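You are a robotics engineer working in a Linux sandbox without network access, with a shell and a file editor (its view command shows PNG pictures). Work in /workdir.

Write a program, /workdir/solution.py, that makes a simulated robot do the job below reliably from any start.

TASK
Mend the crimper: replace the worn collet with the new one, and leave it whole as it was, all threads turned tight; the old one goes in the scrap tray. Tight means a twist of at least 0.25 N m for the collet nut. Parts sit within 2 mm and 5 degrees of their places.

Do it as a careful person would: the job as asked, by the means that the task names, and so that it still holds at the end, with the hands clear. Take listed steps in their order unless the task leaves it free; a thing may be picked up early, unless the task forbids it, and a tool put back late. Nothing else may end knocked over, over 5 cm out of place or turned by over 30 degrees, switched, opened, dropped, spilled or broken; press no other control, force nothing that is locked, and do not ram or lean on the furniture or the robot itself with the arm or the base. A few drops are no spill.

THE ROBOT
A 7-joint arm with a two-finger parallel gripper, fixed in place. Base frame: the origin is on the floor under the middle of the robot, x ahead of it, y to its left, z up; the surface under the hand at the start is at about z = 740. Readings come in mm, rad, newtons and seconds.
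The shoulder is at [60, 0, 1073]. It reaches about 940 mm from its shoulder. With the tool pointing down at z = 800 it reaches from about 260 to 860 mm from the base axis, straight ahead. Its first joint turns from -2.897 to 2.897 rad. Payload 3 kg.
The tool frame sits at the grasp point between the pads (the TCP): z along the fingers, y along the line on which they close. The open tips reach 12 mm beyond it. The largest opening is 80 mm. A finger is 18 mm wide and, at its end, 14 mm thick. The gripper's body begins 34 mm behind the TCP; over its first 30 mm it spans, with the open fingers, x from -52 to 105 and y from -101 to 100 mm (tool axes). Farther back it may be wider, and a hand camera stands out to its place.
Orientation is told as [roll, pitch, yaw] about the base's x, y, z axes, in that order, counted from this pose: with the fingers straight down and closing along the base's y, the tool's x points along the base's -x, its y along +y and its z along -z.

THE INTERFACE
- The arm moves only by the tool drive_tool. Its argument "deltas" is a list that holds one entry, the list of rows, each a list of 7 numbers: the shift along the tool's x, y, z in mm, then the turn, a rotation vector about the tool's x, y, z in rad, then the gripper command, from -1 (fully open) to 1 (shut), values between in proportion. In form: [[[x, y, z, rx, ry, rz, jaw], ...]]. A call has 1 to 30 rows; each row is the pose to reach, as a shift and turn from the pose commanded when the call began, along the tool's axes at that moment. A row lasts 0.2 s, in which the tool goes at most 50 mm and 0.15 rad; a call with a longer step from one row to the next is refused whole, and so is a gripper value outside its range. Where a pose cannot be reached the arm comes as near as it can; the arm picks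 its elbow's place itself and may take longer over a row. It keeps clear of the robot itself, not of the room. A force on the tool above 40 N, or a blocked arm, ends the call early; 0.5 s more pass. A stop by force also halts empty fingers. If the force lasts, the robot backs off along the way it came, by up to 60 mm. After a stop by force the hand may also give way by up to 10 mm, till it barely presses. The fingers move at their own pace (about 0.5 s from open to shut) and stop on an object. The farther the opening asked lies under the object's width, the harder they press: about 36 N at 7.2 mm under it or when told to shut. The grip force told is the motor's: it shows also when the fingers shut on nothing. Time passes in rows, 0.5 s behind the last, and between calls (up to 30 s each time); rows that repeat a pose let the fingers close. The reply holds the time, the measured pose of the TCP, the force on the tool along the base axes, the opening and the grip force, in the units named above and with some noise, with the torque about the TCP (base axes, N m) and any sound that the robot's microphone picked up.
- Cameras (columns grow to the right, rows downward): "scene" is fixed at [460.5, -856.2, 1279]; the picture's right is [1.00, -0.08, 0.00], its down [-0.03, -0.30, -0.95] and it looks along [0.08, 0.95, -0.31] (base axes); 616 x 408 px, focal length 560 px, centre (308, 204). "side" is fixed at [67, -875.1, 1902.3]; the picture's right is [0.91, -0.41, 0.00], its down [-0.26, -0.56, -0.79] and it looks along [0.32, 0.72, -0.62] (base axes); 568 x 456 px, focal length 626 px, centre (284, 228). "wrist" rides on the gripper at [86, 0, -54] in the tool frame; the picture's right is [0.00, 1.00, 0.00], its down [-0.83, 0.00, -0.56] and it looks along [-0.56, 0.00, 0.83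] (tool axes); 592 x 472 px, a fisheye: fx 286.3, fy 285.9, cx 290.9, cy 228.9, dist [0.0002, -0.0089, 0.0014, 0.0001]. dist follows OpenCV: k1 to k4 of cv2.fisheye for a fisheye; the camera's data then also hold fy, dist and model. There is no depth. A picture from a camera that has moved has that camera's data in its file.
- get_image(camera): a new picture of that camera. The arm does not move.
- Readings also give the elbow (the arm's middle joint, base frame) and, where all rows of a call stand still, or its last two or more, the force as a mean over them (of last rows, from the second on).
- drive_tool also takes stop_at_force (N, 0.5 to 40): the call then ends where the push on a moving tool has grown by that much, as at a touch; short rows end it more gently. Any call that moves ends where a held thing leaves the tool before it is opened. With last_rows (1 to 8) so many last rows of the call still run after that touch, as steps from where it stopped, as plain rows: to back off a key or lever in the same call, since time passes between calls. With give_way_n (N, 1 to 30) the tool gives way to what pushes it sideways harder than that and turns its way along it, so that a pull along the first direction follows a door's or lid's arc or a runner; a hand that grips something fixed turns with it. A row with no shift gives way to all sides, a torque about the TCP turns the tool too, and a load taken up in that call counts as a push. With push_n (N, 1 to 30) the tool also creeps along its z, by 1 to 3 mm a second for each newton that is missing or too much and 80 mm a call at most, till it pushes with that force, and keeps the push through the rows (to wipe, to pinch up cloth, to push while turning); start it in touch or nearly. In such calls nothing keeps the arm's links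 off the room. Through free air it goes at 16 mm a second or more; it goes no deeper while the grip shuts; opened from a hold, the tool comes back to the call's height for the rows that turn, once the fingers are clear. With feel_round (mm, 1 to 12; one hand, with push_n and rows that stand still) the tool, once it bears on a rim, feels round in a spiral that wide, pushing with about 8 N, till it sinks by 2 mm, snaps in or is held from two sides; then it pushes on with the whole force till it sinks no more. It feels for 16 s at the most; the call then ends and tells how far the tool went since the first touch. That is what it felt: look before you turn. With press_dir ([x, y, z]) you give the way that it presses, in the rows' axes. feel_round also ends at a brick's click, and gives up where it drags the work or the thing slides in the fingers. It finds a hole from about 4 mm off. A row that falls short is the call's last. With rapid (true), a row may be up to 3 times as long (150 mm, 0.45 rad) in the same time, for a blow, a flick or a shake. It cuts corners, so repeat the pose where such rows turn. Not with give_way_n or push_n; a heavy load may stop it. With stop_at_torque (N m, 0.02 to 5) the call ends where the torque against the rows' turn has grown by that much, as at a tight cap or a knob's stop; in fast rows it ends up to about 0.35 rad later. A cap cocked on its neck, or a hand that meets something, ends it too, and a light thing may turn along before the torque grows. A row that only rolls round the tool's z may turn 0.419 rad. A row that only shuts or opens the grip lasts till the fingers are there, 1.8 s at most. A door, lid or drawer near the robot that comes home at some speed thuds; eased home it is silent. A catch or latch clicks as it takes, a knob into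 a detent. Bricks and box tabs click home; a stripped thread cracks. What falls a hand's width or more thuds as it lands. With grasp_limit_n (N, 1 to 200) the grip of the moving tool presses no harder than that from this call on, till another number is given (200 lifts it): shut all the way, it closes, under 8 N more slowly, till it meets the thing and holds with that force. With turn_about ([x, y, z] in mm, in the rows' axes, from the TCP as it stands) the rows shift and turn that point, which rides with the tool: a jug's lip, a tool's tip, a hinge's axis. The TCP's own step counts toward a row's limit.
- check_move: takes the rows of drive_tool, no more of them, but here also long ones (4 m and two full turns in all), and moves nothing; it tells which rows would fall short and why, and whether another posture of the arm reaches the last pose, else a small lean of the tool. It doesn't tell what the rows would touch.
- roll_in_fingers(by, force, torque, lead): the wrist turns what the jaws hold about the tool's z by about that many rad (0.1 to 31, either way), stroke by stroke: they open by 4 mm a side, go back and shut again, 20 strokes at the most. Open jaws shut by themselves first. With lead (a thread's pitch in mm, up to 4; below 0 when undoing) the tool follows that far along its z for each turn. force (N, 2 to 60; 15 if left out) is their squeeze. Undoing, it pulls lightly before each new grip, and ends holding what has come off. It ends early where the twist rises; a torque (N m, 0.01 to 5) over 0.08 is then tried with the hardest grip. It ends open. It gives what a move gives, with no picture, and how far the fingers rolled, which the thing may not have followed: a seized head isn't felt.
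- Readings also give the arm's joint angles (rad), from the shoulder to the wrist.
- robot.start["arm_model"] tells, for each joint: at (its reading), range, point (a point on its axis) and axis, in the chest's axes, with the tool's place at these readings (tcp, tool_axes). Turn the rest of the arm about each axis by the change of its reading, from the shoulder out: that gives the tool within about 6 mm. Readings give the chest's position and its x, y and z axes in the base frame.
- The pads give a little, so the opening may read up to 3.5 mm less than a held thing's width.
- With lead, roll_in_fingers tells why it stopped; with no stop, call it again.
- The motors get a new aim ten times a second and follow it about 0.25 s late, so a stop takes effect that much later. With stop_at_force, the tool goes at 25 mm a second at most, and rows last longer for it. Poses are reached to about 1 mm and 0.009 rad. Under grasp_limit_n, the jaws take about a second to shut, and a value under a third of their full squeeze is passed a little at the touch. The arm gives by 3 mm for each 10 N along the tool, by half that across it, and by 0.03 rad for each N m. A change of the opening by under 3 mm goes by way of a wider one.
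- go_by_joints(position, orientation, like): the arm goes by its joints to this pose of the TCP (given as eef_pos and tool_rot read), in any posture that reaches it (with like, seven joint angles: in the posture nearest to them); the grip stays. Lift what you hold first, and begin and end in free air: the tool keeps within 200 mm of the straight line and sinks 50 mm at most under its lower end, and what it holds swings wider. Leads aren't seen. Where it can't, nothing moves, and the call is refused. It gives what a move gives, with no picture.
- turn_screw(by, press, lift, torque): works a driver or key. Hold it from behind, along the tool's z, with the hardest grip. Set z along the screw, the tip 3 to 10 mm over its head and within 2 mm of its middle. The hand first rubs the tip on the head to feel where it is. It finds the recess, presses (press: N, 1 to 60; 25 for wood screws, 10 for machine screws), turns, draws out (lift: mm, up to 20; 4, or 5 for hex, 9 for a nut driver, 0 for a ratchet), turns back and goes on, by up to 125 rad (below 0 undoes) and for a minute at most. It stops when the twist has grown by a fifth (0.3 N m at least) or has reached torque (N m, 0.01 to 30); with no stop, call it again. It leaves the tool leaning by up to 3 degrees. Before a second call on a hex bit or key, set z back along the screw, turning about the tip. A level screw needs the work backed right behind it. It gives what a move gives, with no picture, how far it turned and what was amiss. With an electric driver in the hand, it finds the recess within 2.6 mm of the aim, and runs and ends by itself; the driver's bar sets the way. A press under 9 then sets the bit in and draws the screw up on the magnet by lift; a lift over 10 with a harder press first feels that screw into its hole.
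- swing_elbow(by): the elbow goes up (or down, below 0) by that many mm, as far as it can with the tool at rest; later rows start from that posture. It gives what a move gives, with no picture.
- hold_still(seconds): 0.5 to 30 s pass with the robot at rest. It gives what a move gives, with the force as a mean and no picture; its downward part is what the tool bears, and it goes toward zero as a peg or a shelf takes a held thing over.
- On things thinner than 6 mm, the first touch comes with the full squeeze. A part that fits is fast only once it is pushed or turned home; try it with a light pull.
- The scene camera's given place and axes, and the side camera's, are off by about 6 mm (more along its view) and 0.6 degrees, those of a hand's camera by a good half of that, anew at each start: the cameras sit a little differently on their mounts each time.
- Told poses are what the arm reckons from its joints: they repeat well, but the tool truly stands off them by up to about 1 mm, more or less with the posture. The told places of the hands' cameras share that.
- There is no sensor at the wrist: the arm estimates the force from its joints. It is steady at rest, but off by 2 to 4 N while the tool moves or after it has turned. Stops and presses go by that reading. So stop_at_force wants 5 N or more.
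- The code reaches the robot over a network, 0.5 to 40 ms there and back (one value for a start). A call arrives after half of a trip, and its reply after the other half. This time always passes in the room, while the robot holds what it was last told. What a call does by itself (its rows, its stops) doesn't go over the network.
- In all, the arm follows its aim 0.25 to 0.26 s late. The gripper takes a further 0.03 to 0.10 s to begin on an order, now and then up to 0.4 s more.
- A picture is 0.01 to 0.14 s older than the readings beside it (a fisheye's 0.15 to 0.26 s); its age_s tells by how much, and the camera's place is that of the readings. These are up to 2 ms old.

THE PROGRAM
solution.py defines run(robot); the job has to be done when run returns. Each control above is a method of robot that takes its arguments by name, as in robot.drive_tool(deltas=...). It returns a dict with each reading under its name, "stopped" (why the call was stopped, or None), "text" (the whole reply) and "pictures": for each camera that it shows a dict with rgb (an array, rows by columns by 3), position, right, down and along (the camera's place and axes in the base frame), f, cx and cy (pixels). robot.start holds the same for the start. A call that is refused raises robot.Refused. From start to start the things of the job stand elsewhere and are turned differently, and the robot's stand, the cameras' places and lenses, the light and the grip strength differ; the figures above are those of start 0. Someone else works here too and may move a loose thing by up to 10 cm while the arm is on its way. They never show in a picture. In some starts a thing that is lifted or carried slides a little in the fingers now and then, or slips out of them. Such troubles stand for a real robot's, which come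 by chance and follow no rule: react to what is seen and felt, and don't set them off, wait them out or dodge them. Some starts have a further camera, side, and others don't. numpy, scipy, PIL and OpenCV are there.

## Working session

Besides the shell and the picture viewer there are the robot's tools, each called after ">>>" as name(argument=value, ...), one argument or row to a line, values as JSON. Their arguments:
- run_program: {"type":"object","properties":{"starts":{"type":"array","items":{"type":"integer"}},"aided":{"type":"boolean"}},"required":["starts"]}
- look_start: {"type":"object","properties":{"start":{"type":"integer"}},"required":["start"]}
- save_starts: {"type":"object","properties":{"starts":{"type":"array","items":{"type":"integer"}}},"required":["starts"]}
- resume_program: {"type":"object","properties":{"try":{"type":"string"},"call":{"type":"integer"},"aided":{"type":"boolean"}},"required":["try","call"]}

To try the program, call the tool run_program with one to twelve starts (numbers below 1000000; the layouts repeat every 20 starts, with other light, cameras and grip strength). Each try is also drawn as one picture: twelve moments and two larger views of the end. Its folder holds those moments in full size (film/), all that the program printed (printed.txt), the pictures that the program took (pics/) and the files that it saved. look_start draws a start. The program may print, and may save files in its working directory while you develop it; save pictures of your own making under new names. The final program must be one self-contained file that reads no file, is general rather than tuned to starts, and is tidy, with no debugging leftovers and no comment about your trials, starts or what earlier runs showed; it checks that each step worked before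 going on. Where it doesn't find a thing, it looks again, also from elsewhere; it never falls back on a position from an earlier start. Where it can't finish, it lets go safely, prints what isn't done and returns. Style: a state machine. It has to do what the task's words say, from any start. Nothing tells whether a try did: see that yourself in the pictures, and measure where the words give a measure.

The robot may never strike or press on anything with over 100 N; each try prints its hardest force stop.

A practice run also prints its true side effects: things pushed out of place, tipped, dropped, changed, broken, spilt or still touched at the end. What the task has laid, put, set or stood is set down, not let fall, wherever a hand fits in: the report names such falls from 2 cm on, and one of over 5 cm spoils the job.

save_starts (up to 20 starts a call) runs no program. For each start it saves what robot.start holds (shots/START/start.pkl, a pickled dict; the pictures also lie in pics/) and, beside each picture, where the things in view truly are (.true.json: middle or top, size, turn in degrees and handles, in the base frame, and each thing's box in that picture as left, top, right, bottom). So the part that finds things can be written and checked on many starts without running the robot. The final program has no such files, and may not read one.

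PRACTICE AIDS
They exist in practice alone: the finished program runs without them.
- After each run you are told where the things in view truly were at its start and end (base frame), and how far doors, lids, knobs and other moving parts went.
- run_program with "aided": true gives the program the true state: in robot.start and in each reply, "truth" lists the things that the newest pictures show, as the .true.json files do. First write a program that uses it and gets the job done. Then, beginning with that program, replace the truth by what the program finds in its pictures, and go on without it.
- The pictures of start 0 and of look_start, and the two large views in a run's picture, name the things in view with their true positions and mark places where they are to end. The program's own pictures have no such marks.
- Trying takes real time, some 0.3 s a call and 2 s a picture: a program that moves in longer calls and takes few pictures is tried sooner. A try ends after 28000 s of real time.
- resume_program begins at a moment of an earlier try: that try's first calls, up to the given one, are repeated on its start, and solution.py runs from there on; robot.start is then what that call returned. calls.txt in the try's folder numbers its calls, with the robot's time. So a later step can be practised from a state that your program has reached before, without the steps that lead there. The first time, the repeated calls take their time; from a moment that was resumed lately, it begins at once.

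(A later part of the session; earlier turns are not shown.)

```bash
cd /workdir && cmp solution.py dev/final_c.py && echo same && wc -l solution.py && python3 -m py_compile solution.py && echo compiled && grep -n "open(\|pickle\|truth\|np.load\|imread\|imwrite" solution.py | head
```

```text
same
1690 solution.py
compiled
954:    def open(self, play=GRASP_PLAY):
1149:                arm.open()
1484:            arm.open(width - arm.opening)
1532:        self.arm.open(RELEASE_PLAY)
1634:            arm.open()
1652:            arm.open()
1673:        arm.open()
```

>>> run_program(
  starts=[72,73,74,75,76,77,78,79,80,81,82,83],
)

```text
start 72: the program ran to its end; ended at 878 s after 567 calls; force stops 0; side effects: none; picture: runs/074_start72/film.png
truly, at the start (base frame, mm): new collet middle [697.0, 66.0, 759.0], turned 153.0 degrees; collet nut middle [610.0, 270.0, 824.0], turned -90.0 degrees; finger guard middle [610.0, 270.0, 819.0], turned -90.0 degrees; scrap top [680.0, 425.0, 744.0], turned -90.0 degrees
truly, at the end (base frame, mm): new collet middle [610.0, 270.0, 820.0], turned -115.0 degrees; collet nut middle [610.0, 270.0, 824.0], turned -10.0 degrees; finger guard middle [610.0, 270.0, 819.0], turned -140.0 degrees; worn collet middle [679.0, 426.0, 763.0], turned -90.0 degrees; scrap top [681.0, 426.0, 744.0], turned -90.0 degrees; scrap tray middle [681.0, 426.0, 755.0], turned -90.0 degrees; red plug middle [609.0, -18.0, 746.0], turned -90.0 degrees; red air hose middle [493.0, -60.0, 743.0]; leaflet middle [903.0, 268.0, 873.0], turned -82.0 degrees; red plug middle [609.0, -102.0, 746.0], turned -90.0 degrees
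Done: find the crimper, the tray and the new collet
Done: take off the finger guard
Setback (take off the collet nut): the collet nut slipped out of the fingers
Done: take off the collet nut
Done: take off the thrust ring
Done: put the worn collet in the scrap tray
Done: fit the new collet
Done: fit the thrust ring
Setback (screw the collet nut on and tighten it): the collet nut slipped out of the fingers
Setback (screw the collet nut on and tighten it): the finger guard is in the way of the collet nut
Twist on the collet nut: 0.48 N m
Done: screw the collet nut on and tighten it
Setback (fit the finger guard): the finger guard slipped out of the fingers
Done: fit the finger guard
Done: check the finished job

start 73: the program ran to its end; ended at 669 s after 431 calls; force stops 0; side effects: none; picture: runs/074_start73/film.png
truly, at the start (base frame, mm): new collet middle [625.0, 202.0, 759.0], turned -159.0 degrees; collet nut middle [510.0, 270.0, 824.0], turned -90.0 degrees; finger guard middle [510.0, 270.0, 819.0], turned -90.0 degrees; worn collet middle [510.0, 270.0, 820.0], turned -90.0 degrees; scrap top [580.0, 425.0, 744.0], turned -90.0 degrees; red plug middle [509.0, -18.0, 746.0], turned -90.0 degrees; red plug middle [509.0, -102.0, 746.0], turned -90.0 degrees; red air hose middle [393.0, -60.0, 743.0]; green plug middle [509.0, -158.0, 746.0], turned -90.0 degrees; green air hose middle [393.0, -200.0, 743.0]; green plug middle [509.0, -242.0, 746.0], turned -90.0 degrees; leaflet middle [785.0, 170.0, 873.0], turned -89.0 degrees
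truly, at the end (base frame, mm): new collet middle [510.0, 270.0, 820.0], turned 118.0 degrees; collet nut middle [510.0, 270.0, 824.0], turned 11.0 degrees; finger guard middle [510.0, 270.0, 819.0], turned -90.0 degrees; worn collet middle [581.0, 426.0, 763.0], turned -101.0 degrees; scrap top [581.0, 425.0, 744.0], turned -90.0 degrees; scrap tray middle [581.0, 425.0, 755.0], turned -90.0 degrees; red plug middle [509.0, -18.0, 746.0], turned -90.0 degrees; red air hose middle [393.0, -60.0, 743.0]; leaflet middle [785.0, 170.0, 873.0], turned -89.0 degrees
Done: find the crimper, the tray and the new collet
Done: take off the finger guard
Done: take off the collet nut
Done: take off the thrust ring
Done: put the worn collet in the scrap tray
Setback (fit the new collet): the new collet slipped out of the fingers
Done: fit the new collet
Done: fit the thrust ring
Twist on the collet nut: 0.34 N m
Done: screw the collet nut on and tighten it
Done: fit the finger guard
Done: check the finished job

start 74: the program ran to its end; ended at 610 s after 399 calls; force stops 0; side effects: none; picture: runs/074_start74/film.png
truly, at the start (base frame, mm): new collet middle [617.0, 375.0, 759.0], turned -49.0 degrees; collet nut middle [510.0, 320.0, 824.0], turned -90.0 degrees; finger guard middle [510.0, 320.0, 819.0], turned -90.0 degrees; worn collet middle [510.0, 320.0, 820.0], turned -90.0 degrees; scrap top [580.0, 475.0, 744.0], turned -90.0 degrees
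truly, at the end (base frame, mm): new collet middle [510.0, 320.0, 820.0], turned -49.0 degrees; collet nut middle [510.0, 320.0, 824.0], turned 5.0 degrees; finger guard middle [510.0, 320.0, 819.0], turned -90.0 degrees; worn collet middle [580.0, 476.0, 763.0], turned -90.0 degrees; scrap top [580.0, 475.0, 744.0], turned -90.0 degrees; scrap tray middle [580.0, 475.0, 755.0], turned -90.0 degrees; red plug middle [509.0, 32.0, 746.0], turned -90.0 degrees; leaflet middle [792.0, 301.0, 873.0], turned -83.0 degrees; red air hose middle [393.0, -10.0, 743.0]; red plug middle [509.0, -52.0, 746.0], turned -90.0 degrees
Done: find the crimper, the tray and the new collet
Done: take off the finger guard
Done: take off the collet nut
Done: take off the thrust ring
Done: put the worn collet in the scrap tray
Done: fit the new collet
Done: fit the thrust ring
Twist on the collet nut: 0.46 N m
Done: screw the collet nut on and tighten it
Done: fit the finger guard
Done: check the finished job

start 75: the program ran to its end; ended at 629 s after 418 calls; force stops 0; side effects: none; picture: runs/074_start75/film.png
truly, at the start (base frame, mm): new collet middle [725.0, 127.0, 759.0], turned -105.0 degrees; collet nut middle [610.0, 170.0, 824.0], turned -90.0 degrees; finger guard middle [610.0, 170.0, 819.0], turned -90.0 degrees; worn collet middle [610.0, 170.0, 820.0], turned -90.0 degrees; scrap top [680.0, 325.0, 744.0], turned -90.0 degrees
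truly, at the end (base frame, mm): new collet middle [610.0, 170.0, 820.0], turned -106.0 degrees; collet nut middle [610.0, 170.0, 824.0], turned 21.0 degrees; finger guard middle [610.0, 170.0, 819.0], turned -90.0 degrees; worn collet middle [680.0, 326.0, 763.0], turned -90.0 degrees; scrap top [681.0, 325.0, 744.0], turned -90.0 degrees; scrap tray middle [681.0, 325.0, 755.0], turned -90.0 degrees; red plug middle [609.0, -118.0, 746.0], turned -90.0 degrees; leaflet middle [868.0, 129.0, 873.0], turned -92.0 degrees; red air hose middle [493.0, -160.0, 743.0]; red plug middle [609.0, -202.0, 746.0], turned -90.0 degrees
Done: find the crimper, the tray and the new collet
Done: take off the finger guard
Done: take off the collet nut
Done: take off the thrust ring
Done: put the worn collet in the scrap tray
Done: fit the new collet
Done: fit the thrust ring
Twist on the collet nut: 0.43 N m
Done: screw the collet nut on and tighten it
Done: fit the finger guard
Done: check the finished job

start 76: the program ran to its end; ended at 631 s after 401 calls; force stops 0; side effects: none; picture: runs/074_start76/film.png
truly, at the start (base frame, mm): new collet middle [692.0, 246.0, 759.0], turned 50.0 degrees; collet nut middle [560.0, 220.0, 824.0], turned -90.0 degrees; finger guard middle [560.0, 220.0, 819.0], turned -90.0 degrees; scrap top [630.0, 375.0, 744.0], turned -90.0 degrees; red air hose middle [443.0, -110.0, 743.0]; red plug middle [559.0, -68.0, 746.0], turned -90.0 degrees; red plug middle [559.0, -152.0, 746.0], turned -90.0 degrees; green plug middle [559.0, -208.0, 746.0], turned -90.0 degrees; green air hose middle [443.0, -250.0, 743.0]
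truly, at the end (base frame, mm): new collet middle [560.0, 220.0, 820.0], turned -122.0 degrees; collet nut middle [560.0, 220.0, 824.0], turned 15.0 degrees; finger guard middle [560.0, 220.0, 819.0], turned -90.0 degrees; worn collet middle [630.0, 376.0, 763.0], turned -90.0 degrees; scrap top [630.0, 375.0, 744.0], turned -90.0 degrees; scrap tray middle [630.0, 375.0, 755.0], turned -90.0 degrees; red plug middle [559.0, -68.0, 746.0], turned -90.0 degrees; leaflet middle [828.0, 217.0, 873.0], turned -89.0 degrees; red air hose middle [443.0, -110.0, 743.0]
Done: find the crimper, the tray and the new collet
Done: take off the finger guard
Done: take off the collet nut
Done: take off the thrust ring
Done: put the worn collet in the scrap tray
Done: fit the new collet
Done: fit the thrust ring
Twist on the collet nut: 0.38 N m
Done: screw the collet nut on and tighten it
Done: fit the finger guard
Done: check the finished job

start 77: the program ran to its end; ended at 631 s after 420 calls; force stops 0; side effects: none; picture: runs/074_start77/film.png
truly, at the start (base frame, mm): new collet middle [491.0, 391.0, 759.0], turned 156.0 degrees; collet nut middle [560.0, 270.0, 824.0], turned -90.0 degrees; finger guard middle [560.0, 270.0, 819.0], turned -90.0 degrees; scrap top [630.0, 425.0, 744.0], turned -90.0 degrees; red plug middle [559.0, -102.0, 746.0], turned -90.0 degrees; green plug middle [559.0, -158.0, 746.0], turned -90.0 degrees; red air hose middle [443.0, -60.0, 743.0]; red plug middle [559.0, -18.0, 746.0], turned -90.0 degrees; green air hose middle [443.0, -200.0, 743.0]; green plug middle [559.0, -242.0, 746.0], turned -90.0 degrees
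truly, at the end (base frame, mm): new collet middle [560.0, 270.0, 820.0], turned 165.0 degrees; collet nut middle [560.0, 270.0, 824.0], turned 12.0 degrees; finger guard middle [560.0, 270.0, 819.0], turned -90.0 degrees; worn collet middle [629.0, 426.0, 763.0], turned -90.0 degrees; scrap top [630.0, 425.0, 744.0], turned -90.0 degrees; scrap tray middle [630.0, 425.0, 755.0], turned -90.0 degrees; red plug middle [559.0, -18.0, 746.0], turned -90.0 degrees; leaflet middle [834.0, 232.0, 873.0], turned -97.0 degrees; red air hose middle [443.0, -60.0, 743.0]; red plug middle [559.0, -102.0, 746.0], turned -90.0 degrees
Done: find the crimper, the tray and the new collet
Done: take off the finger guard
Done: take off the collet nut
Done: take off the thrust ring
Done: put the worn collet in the scrap tray
Done: fit the new collet
Done: fit the thrust ring
Twist on the collet nut: 0.33 N m
Done: screw the collet nut on and tighten it
Done: fit the finger guard
Done: check the finished job

start 78: the program ran to its end; ended at 609 s after 401 calls; force stops 0; side effects: none; picture: runs/074_start78/film.png
truly, at the start (base frame, mm): new collet middle [498.0, 263.0, 759.0], turned 53.0 degrees; collet nut middle [610.0, 220.0, 824.0], turned -90.0 degrees; finger guard middle [610.0, 220.0, 819.0], turned -90.0 degrees; worn collet middle [610.0, 220.0, 820.0], turned -90.0 degrees; scrap top [680.0, 375.0, 744.0], turned -90.0 degrees; red air hose middle [493.0, -110.0, 743.0]; red plug middle [609.0, -152.0, 746.0], turned -90.0 degrees; green plug middle [609.0, -208.0, 746.0], turned -90.0 degrees; green air hose middle [493.0, -250.0, 743.0]; red plug middle [609.0, -68.0, 746.0], turned -90.0 degrees; green plug middle [609.0, -292.0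, 746.0], turned -90.0 degrees
truly, at the end (base frame, mm): new collet middle [610.0, 220.0, 820.0], turned 52.0 degrees; collet nut middle [610.0, 220.0, 824.0], turned 16.0 degrees; finger guard middle [610.0, 220.0, 819.0], turned -90.0 degrees; worn collet middle [681.0, 377.0, 763.0], turned -90.0 degrees; scrap top [680.0, 375.0, 744.0], turned -90.0 degrees; scrap tray middle [680.0, 375.0, 755.0], turned -90.0 degrees; red plug middle [609.0, -68.0, 746.0], turned -90.0 degrees; red air hose middle [493.0, -110.0, 743.0]; leaflet middle [913.0, 180.0, 873.0], turned -100.0 degrees; red plug middle [609.0, -152.0, 746.0], turned -90.0 degrees
Done: find the crimper, the tray and the new collet
Done: take off the finger guard
Done: take off the collet nut
Done: take off the thrust ring
Done: put the worn collet in the scrap tray
Done: fit the new collet
Done: fit the thrust ring
Twist on the collet nut: 0.41 N m
Done: screw the collet nut on and tighten it
Done: fit the finger guard
Done: check the finished job

start 79: the program ran to its end; ended at 608 s after 399 calls; force stops 2, the hardest at 40 N; side effects: none; picture: runs/074_start79/film.png
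truly, at the start (base frame, mm): new collet middle [458.0, 277.0, 759.0], turned -55.0 degrees; collet nut middle [510.0, 170.0, 824.0], turned -90.0 degrees; finger guard middle [510.0, 170.0, 819.0], turned -90.0 degrees; worn collet middle [510.0, 170.0, 820.0], turned -90.0 degrees; scrap top [580.0, 325.0, 744.0], turned -90.0 degrees
truly, at the end (base frame, mm): new collet middle [510.0, 170.0, 820.0], turned -32.0 degrees; collet nut middle [510.0, 170.0, 824.0], turned 16.0 degrees; finger guard middle [510.0, 170.0, 819.0], turned -90.0 degrees; worn collet middle [578.0, 325.0, 763.0], turned -90.0 degrees; scrap top [580.0, 325.0, 744.0], turned -90.0 degrees; scrap tray middle [580.0, 325.0, 755.0], turned -90.0 degrees; red plug middle [509.0, -118.0, 746.0], turned -90.0 degrees; red air hose middle [393.0, -160.0, 743.0]; leaflet middle [805.0, 106.0, 873.0], turned -99.0 degrees; red plug middle [509.0, -202.0, 746.0], turned -90.0 degrees
Done: find the crimper, the tray and the new collet
Done: take off the finger guard
Done: take off the collet nut
Done: take off the thrust ring
Done: put the worn collet in the scrap tray
Done: fit the new collet
Done: fit the thrust ring
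Twist on the collet nut: 0.56 N m
Done: screw the collet nut on and tighten it
Done: fit the finger guard
Done: check the finished job

start 80: the program ran to its end; ended at 727 s after 483 calls; force stops 0; side effects: none; picture: runs/074_start80/film.png
truly, at the start (base frame, mm): new collet middle [517.0, 241.0, 759.0], turned 42.0 degrees; collet nut middle [610.0, 320.0, 824.0], turned -90.0 degrees; finger guard middle [610.0, 320.0, 819.0], turned -90.0 degrees; worn collet middle [610.0, 320.0, 820.0], turned -90.0 degrees; scrap top [643.0, 145.0, 744.0], turned 95.0 degrees; red air hose middle [493.0, -10.0, 743.0]; green air hose middle [493.0, -150.0, 743.0]; red plug middle [609.0, -52.0, 746.0], turned -90.0 degrees; red plug middle [609.0, 32.0, 746.0], turned -90.0 degrees; green plug middle [609.0, -108.0, 746.0], turned -90.0 degrees; green plug middle [609.0, -192.0, 746.0], turned -90.0 degrees; scrap tray middle [643.0, 145.0, 755.0], turned 95.0 degrees
truly, at the end (base frame, mm): new collet middle [610.0, 320.0, 820.0], turned 47.0 degrees; collet nut middle [610.0, 320.0, 824.0], turned 10.0 degrees; finger guard middle [610.0, 320.0, 819.0], turned -90.0 degrees; worn collet middle [643.0, 143.0, 763.0], turned -159.0 degrees; scrap top [644.0, 145.0, 744.0], turned 95.0 degrees; scrap tray middle [644.0, 145.0, 755.0], turned 95.0 degrees; red plug middle [609.0, 32.0, 746.0], turned -90.0 degrees; leaflet middle [870.0, 232.0, 873.0], turned -80.0 degrees; red air hose middle [493.0, -10.0, 743.0]
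Done: find the crimper, the tray and the new collet
Done: take off the finger guard
Done: take off the collet nut
Setback (take off the thrust ring): the thrust ring slipped out of the fingers
Done: take off the thrust ring
Done: put the worn collet in the scrap tray
Done: fit the new collet
Done: fit the thrust ring
Setback (screw the collet nut on and tighten it): the collet nut slipped out of the fingers
Twist on the collet nut: 0.47 N m
Done: screw the collet nut on and tighten it
Done: fit the finger guard
Done: check the finished job

start 81: the program ran to its end; ended at 657 s after 435 calls; force stops 0; side effects: none; picture: runs/074_start81/film.png
truly, at the start (base frame, mm): new collet middle [549.0, 162.0, 759.0], turned -130.0 degrees; collet nut middle [510.0, 270.0, 824.0], turned -90.0 degrees; finger guard middle [510.0, 270.0, 819.0], turned -90.0 degrees; worn collet middle [510.0, 270.0, 820.0], turned -90.0 degrees; scrap top [580.0, 425.0, 744.0], turned -90.0 degrees; scrap tray middle [580.0, 425.0, 755.0], turned -90.0 degrees
truly, at the end (base frame, mm): new collet middle [510.0, 270.0, 820.0], turned -108.0 degrees; collet nut middle [510.0, 270.0, 824.0], turned 33.0 degrees; finger guard middle [510.0, 270.0, 819.0], turned -101.0 degrees; worn collet middle [580.0, 426.0, 763.0], turned -90.0 degrees; scrap top [580.0, 425.0, 744.0], turned -90.0 degrees; scrap tray middle [580.0, 425.0, 755.0], turned -90.0 degrees; red plug middle [509.0, -18.0, 746.0], turned -90.0 degrees; red air hose middle [393.0, -60.0, 743.0]; leaflet middle [806.0, 194.0, 873.0], turned -90.0 degrees
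Done: find the crimper, the tray and the new collet
Done: take off the finger guard
Done: take off the collet nut
Done: take off the thrust ring
Done: put the worn collet in the scrap tray
Done: fit the new collet
Done: fit the thrust ring
Setback (screw the collet nut on and tighten it): the fingers met something on their way down
Twist on the collet nut: 0.36 N m
Done: screw the collet nut on and tighten it
Done: fit the finger guard
Done: check the finished job

start 82: the program ran to its end; ended at 616 s after 402 calls; force stops 0; side effects: none; picture: runs/074_start82/film.png
truly, at the start (base frame, mm): new collet middle [702.0, 270.0, 759.0], turned 87.0 degrees; collet nut middle [560.0, 370.0, 824.0], turned -90.0 degrees; finger guard middle [560.0, 370.0, 819.0], turned -90.0 degrees; scrap top [584.0, 217.0, 744.0], turned 10.0 degrees; red air hose middle [443.0, 40.0, 743.0]; red plug middle [559.0, 82.0, 746.0], turned -90.0 degrees; scrap tray middle [584.0, 217.0, 755.0], turned 10.0 degrees; red plug middle [559.0, -2.0, 746.0], turned -90.0 degrees; green air hose middle [443.0, -100.0, 743.0]; green plug middle [559.0, -58.0, 746.0], turned -90.0 degrees; green plug middle [559.0, -142.0, 746.0], turned -90.0 degrees
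truly, at the end (base frame, mm): new collet middle [560.0, 370.0, 820.0], turned -81.0 degrees; collet nut middle [560.0, 370.0, 824.0], turned 4.0 degrees; finger guard middle [560.0, 370.0, 819.0], turned -90.0 degrees; worn collet middle [585.0, 217.0, 763.0], turned -90.0 degrees; scrap top [585.0, 217.0, 744.0], turned 10.0 degrees; scrap tray middle [585.0, 217.0, 755.0], turned 10.0 degrees; red plug middle [559.0, 82.0, 746.0], turned -90.0 degrees; red air hose middle [443.0, 40.0, 743.0]; leaflet middle [853.0, 317.0, 873.0], turned -96.0 degrees
Done: find the crimper, the tray and the new collet
Done: take off the finger guard
Done: take off the collet nut
Done: take off the thrust ring
Done: put the worn collet in the scrap tray
Done: fit the new collet
Done: fit the thrust ring
Twist on the collet nut: 0.36 N m
Done: screw the collet nut on and tighten it
Done: fit the finger guard
Done: check the finished job

start 83: the program ran to its end; ended at 732 s after 480 calls; force stops 0; side effects: none; picture: runs/074_start83/film.png
truly, at the start (base frame, mm): new collet middle [739.0, 295.0, 759.0], turned -81.0 degrees; collet nut middle [610.0, 320.0, 824.0], turned -90.0 degrees; finger guard middle [610.0, 320.0, 819.0], turned -90.0 degrees; scrap top [680.0, 475.0, 744.0], turned -90.0 degrees; red plug middle [609.0, 32.0, 746.0], turned -90.0 degrees; red air hose middle [493.0, -10.0, 743.0]; red plug middle [609.0, -52.0, 746.0], turned -90.0 degrees; green plug middle [609.0, -108.0, 746.0], turned -90.0 degrees; green air hose middle [493.0, -150.0, 743.0]; green plug middle [609.0, -192.0, 746.0], turned -90.0 degrees
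truly, at the end (base frame, mm): new collet middle [610.0, 320.0, 820.0], turned -104.0 degrees; collet nut middle [610.0, 320.0, 824.0], turned 21.0 degrees; finger guard middle [610.0, 320.0, 819.0], turned 128.0 degrees; worn collet middle [681.0, 476.0, 763.0], turned -90.0 degrees; scrap top [680.0, 475.0, 744.0], turned -90.0 degrees; scrap tray middle [680.0, 475.0, 755.0], turned -90.0 degrees; red plug middle [609.0, 32.0, 746.0], turned -90.0 degrees; red air hose middle [493.0, -10.0, 743.0]; leaflet middle [913.0, 308.0, 873.0], turned -98.0 degrees
Done: find the crimper, the tray and the new collet
Done: take off the finger guard
Done: take off the collet nut
Done: take off the thrust ring
Done: put the worn collet in the scrap tray
Done: fit the new collet
Done: fit the thrust ring
Setback (screw the collet nut on and tighten it): the collet nut slipped out of the fingers
Twist on the collet nut: 0.51 N m
Done: screw the collet nut on and tighten it
Setback (fit the finger guard): the finger guard slipped out of the fingers
Done: fit the finger guard
Done: check the finished job
```

```bash
cd /workdir && cmp solution.py dev/final_c.py && echo same; ls runs/074_start79; grep -n -i "force\|stop" runs/074_start79/calls.txt | grep -v "stop_at\|stopped: None" | cut -c1-260 | head -30
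```

```text
same
calls.txt
film
film.png
pics
printed.txt
solution.py
```

View /workdir/runs/074_start83/film.png

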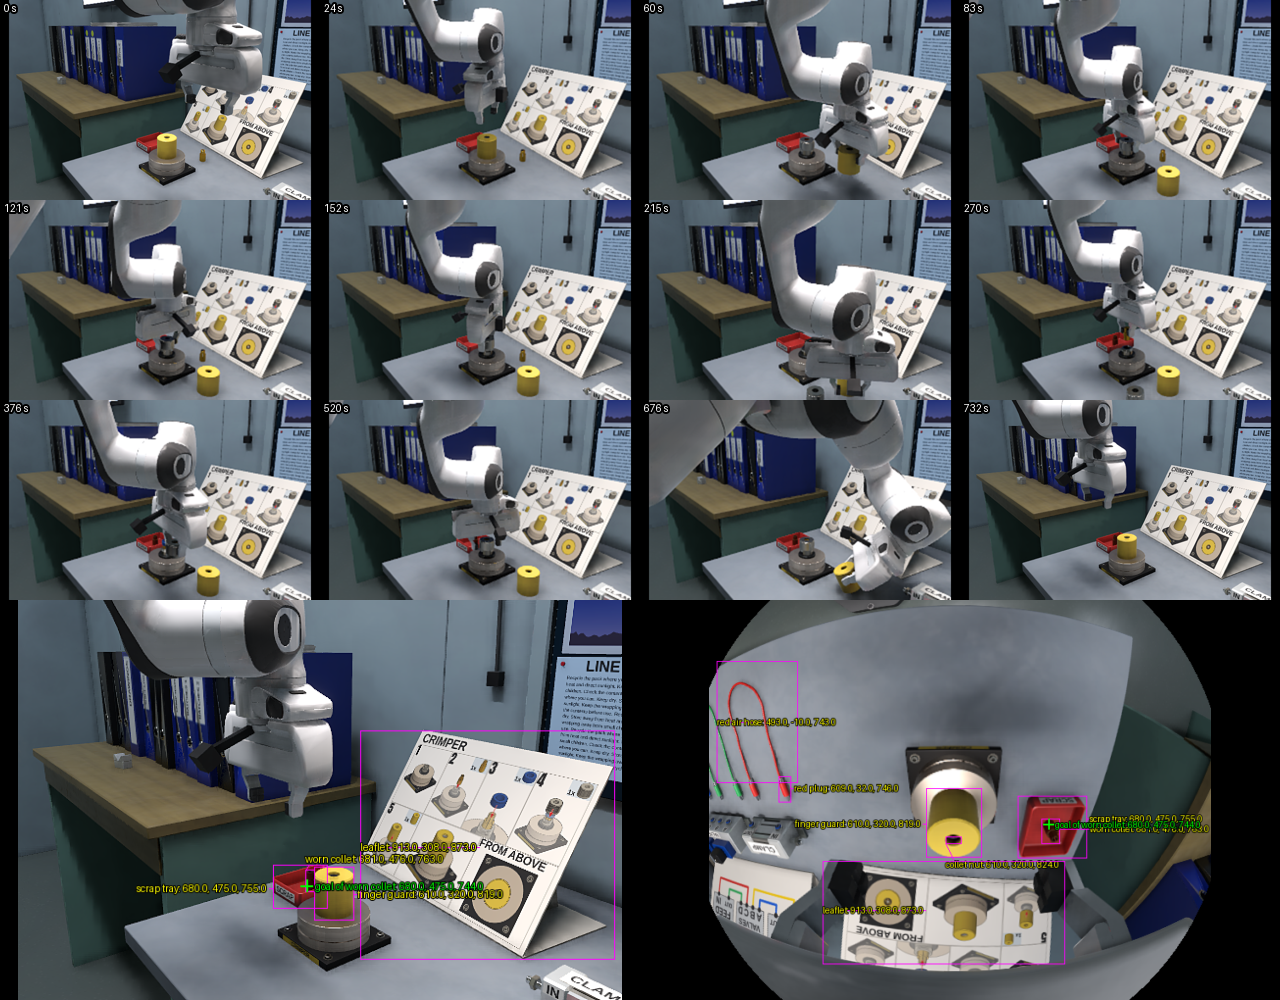

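View /workdir/runs/074_start72/film.png

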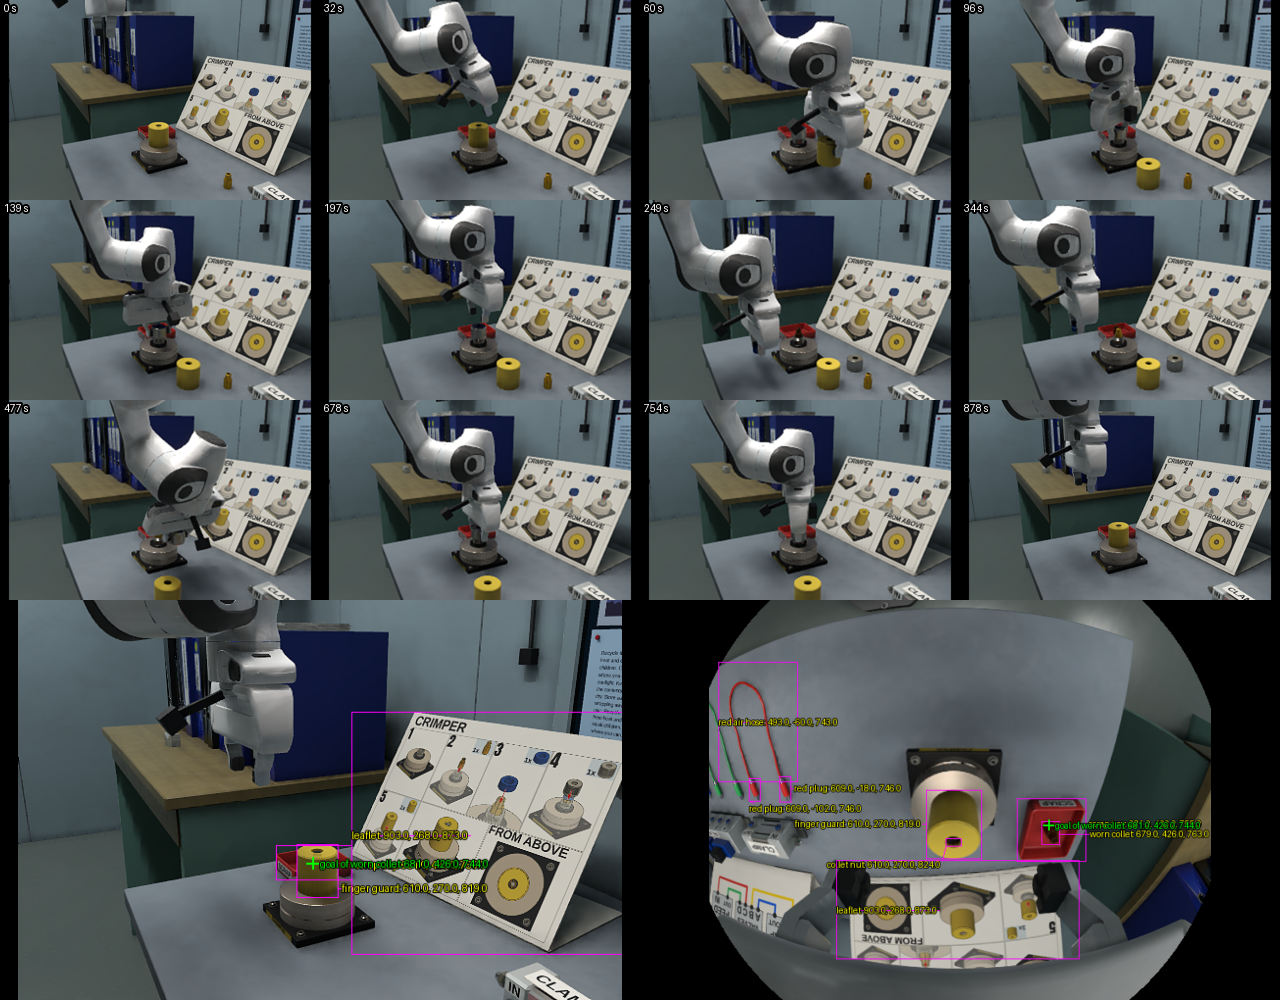

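```bash
cd /workdir && head -3 runs/074_start79/calls.txt | cut -c1-300; echo ...; sed -E 's/^[0-9]+[ :.]*//' runs/074_start79/calls.txt | sed -E 's/[0-9.]+/N/g' | cut -c1-140 | sort | uniq -c | sort -rn | head -20; echo; cat runs/074_start79/printed.txt
```

```text
1 0.9 s drive_tool
2 3.5 s drive_tool
3 4.8 s hold_still
...
    305 N s drive_tool
     39 N s hold_still
     38 N s get_image
     16 N s check_move
      1 N s roll_in_fingers

Done: find the crimper, the tray and the new collet
Done: take off the finger guard
Done: take off the collet nut
Done: take off the thrust ring
Done: put the worn collet in the scrap tray
Done: fit the new collet
Done: fit the thrust ring
Twist on the collet nut: 0.56 N m
Done: screw the collet nut on and tighten it
Done: fit the finger guard
Done: check the finished job
```

View /workdir/runs/074_start79/film.png

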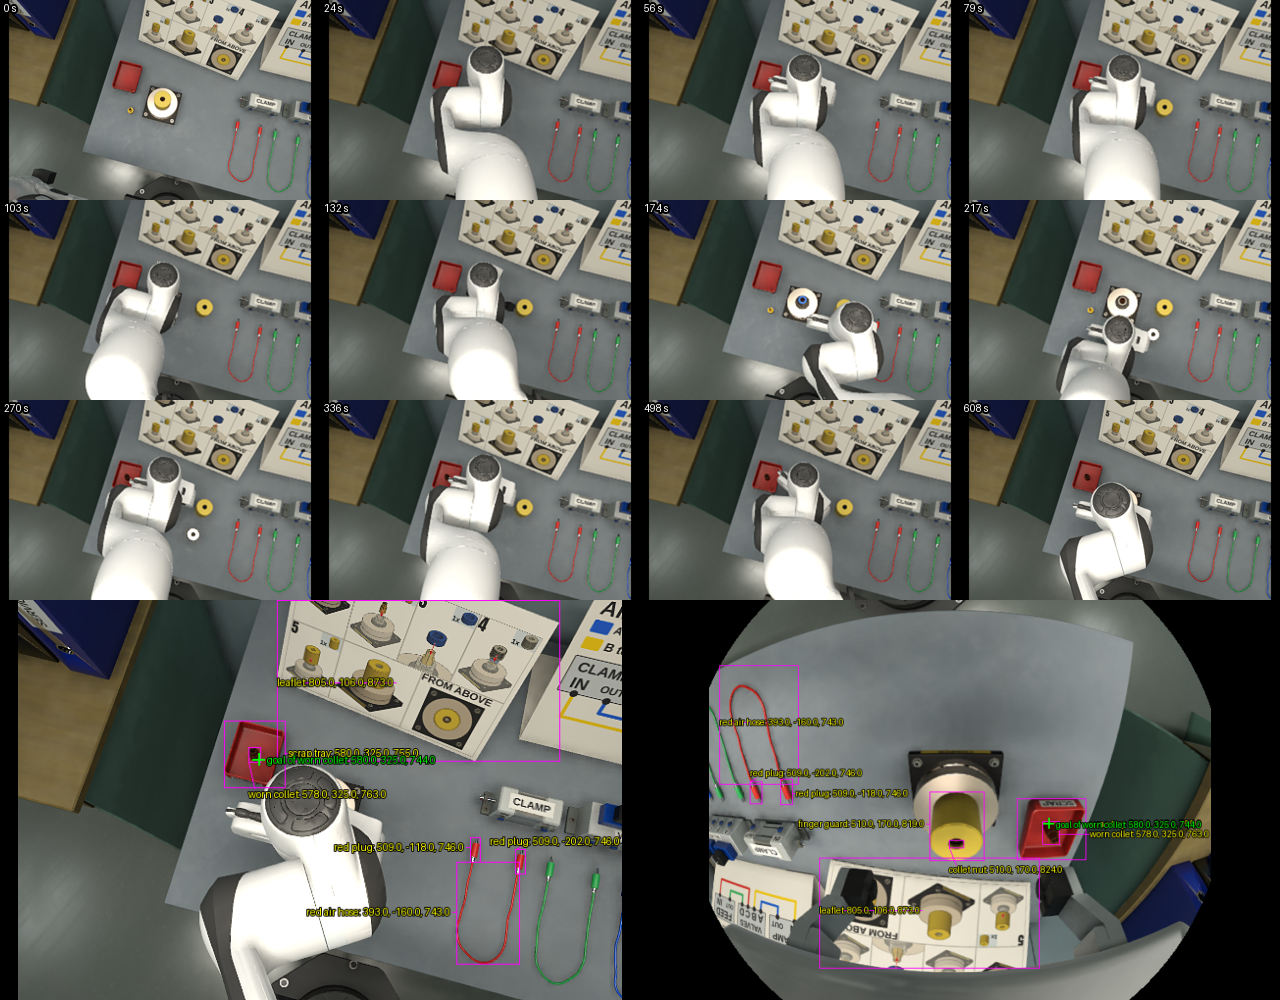

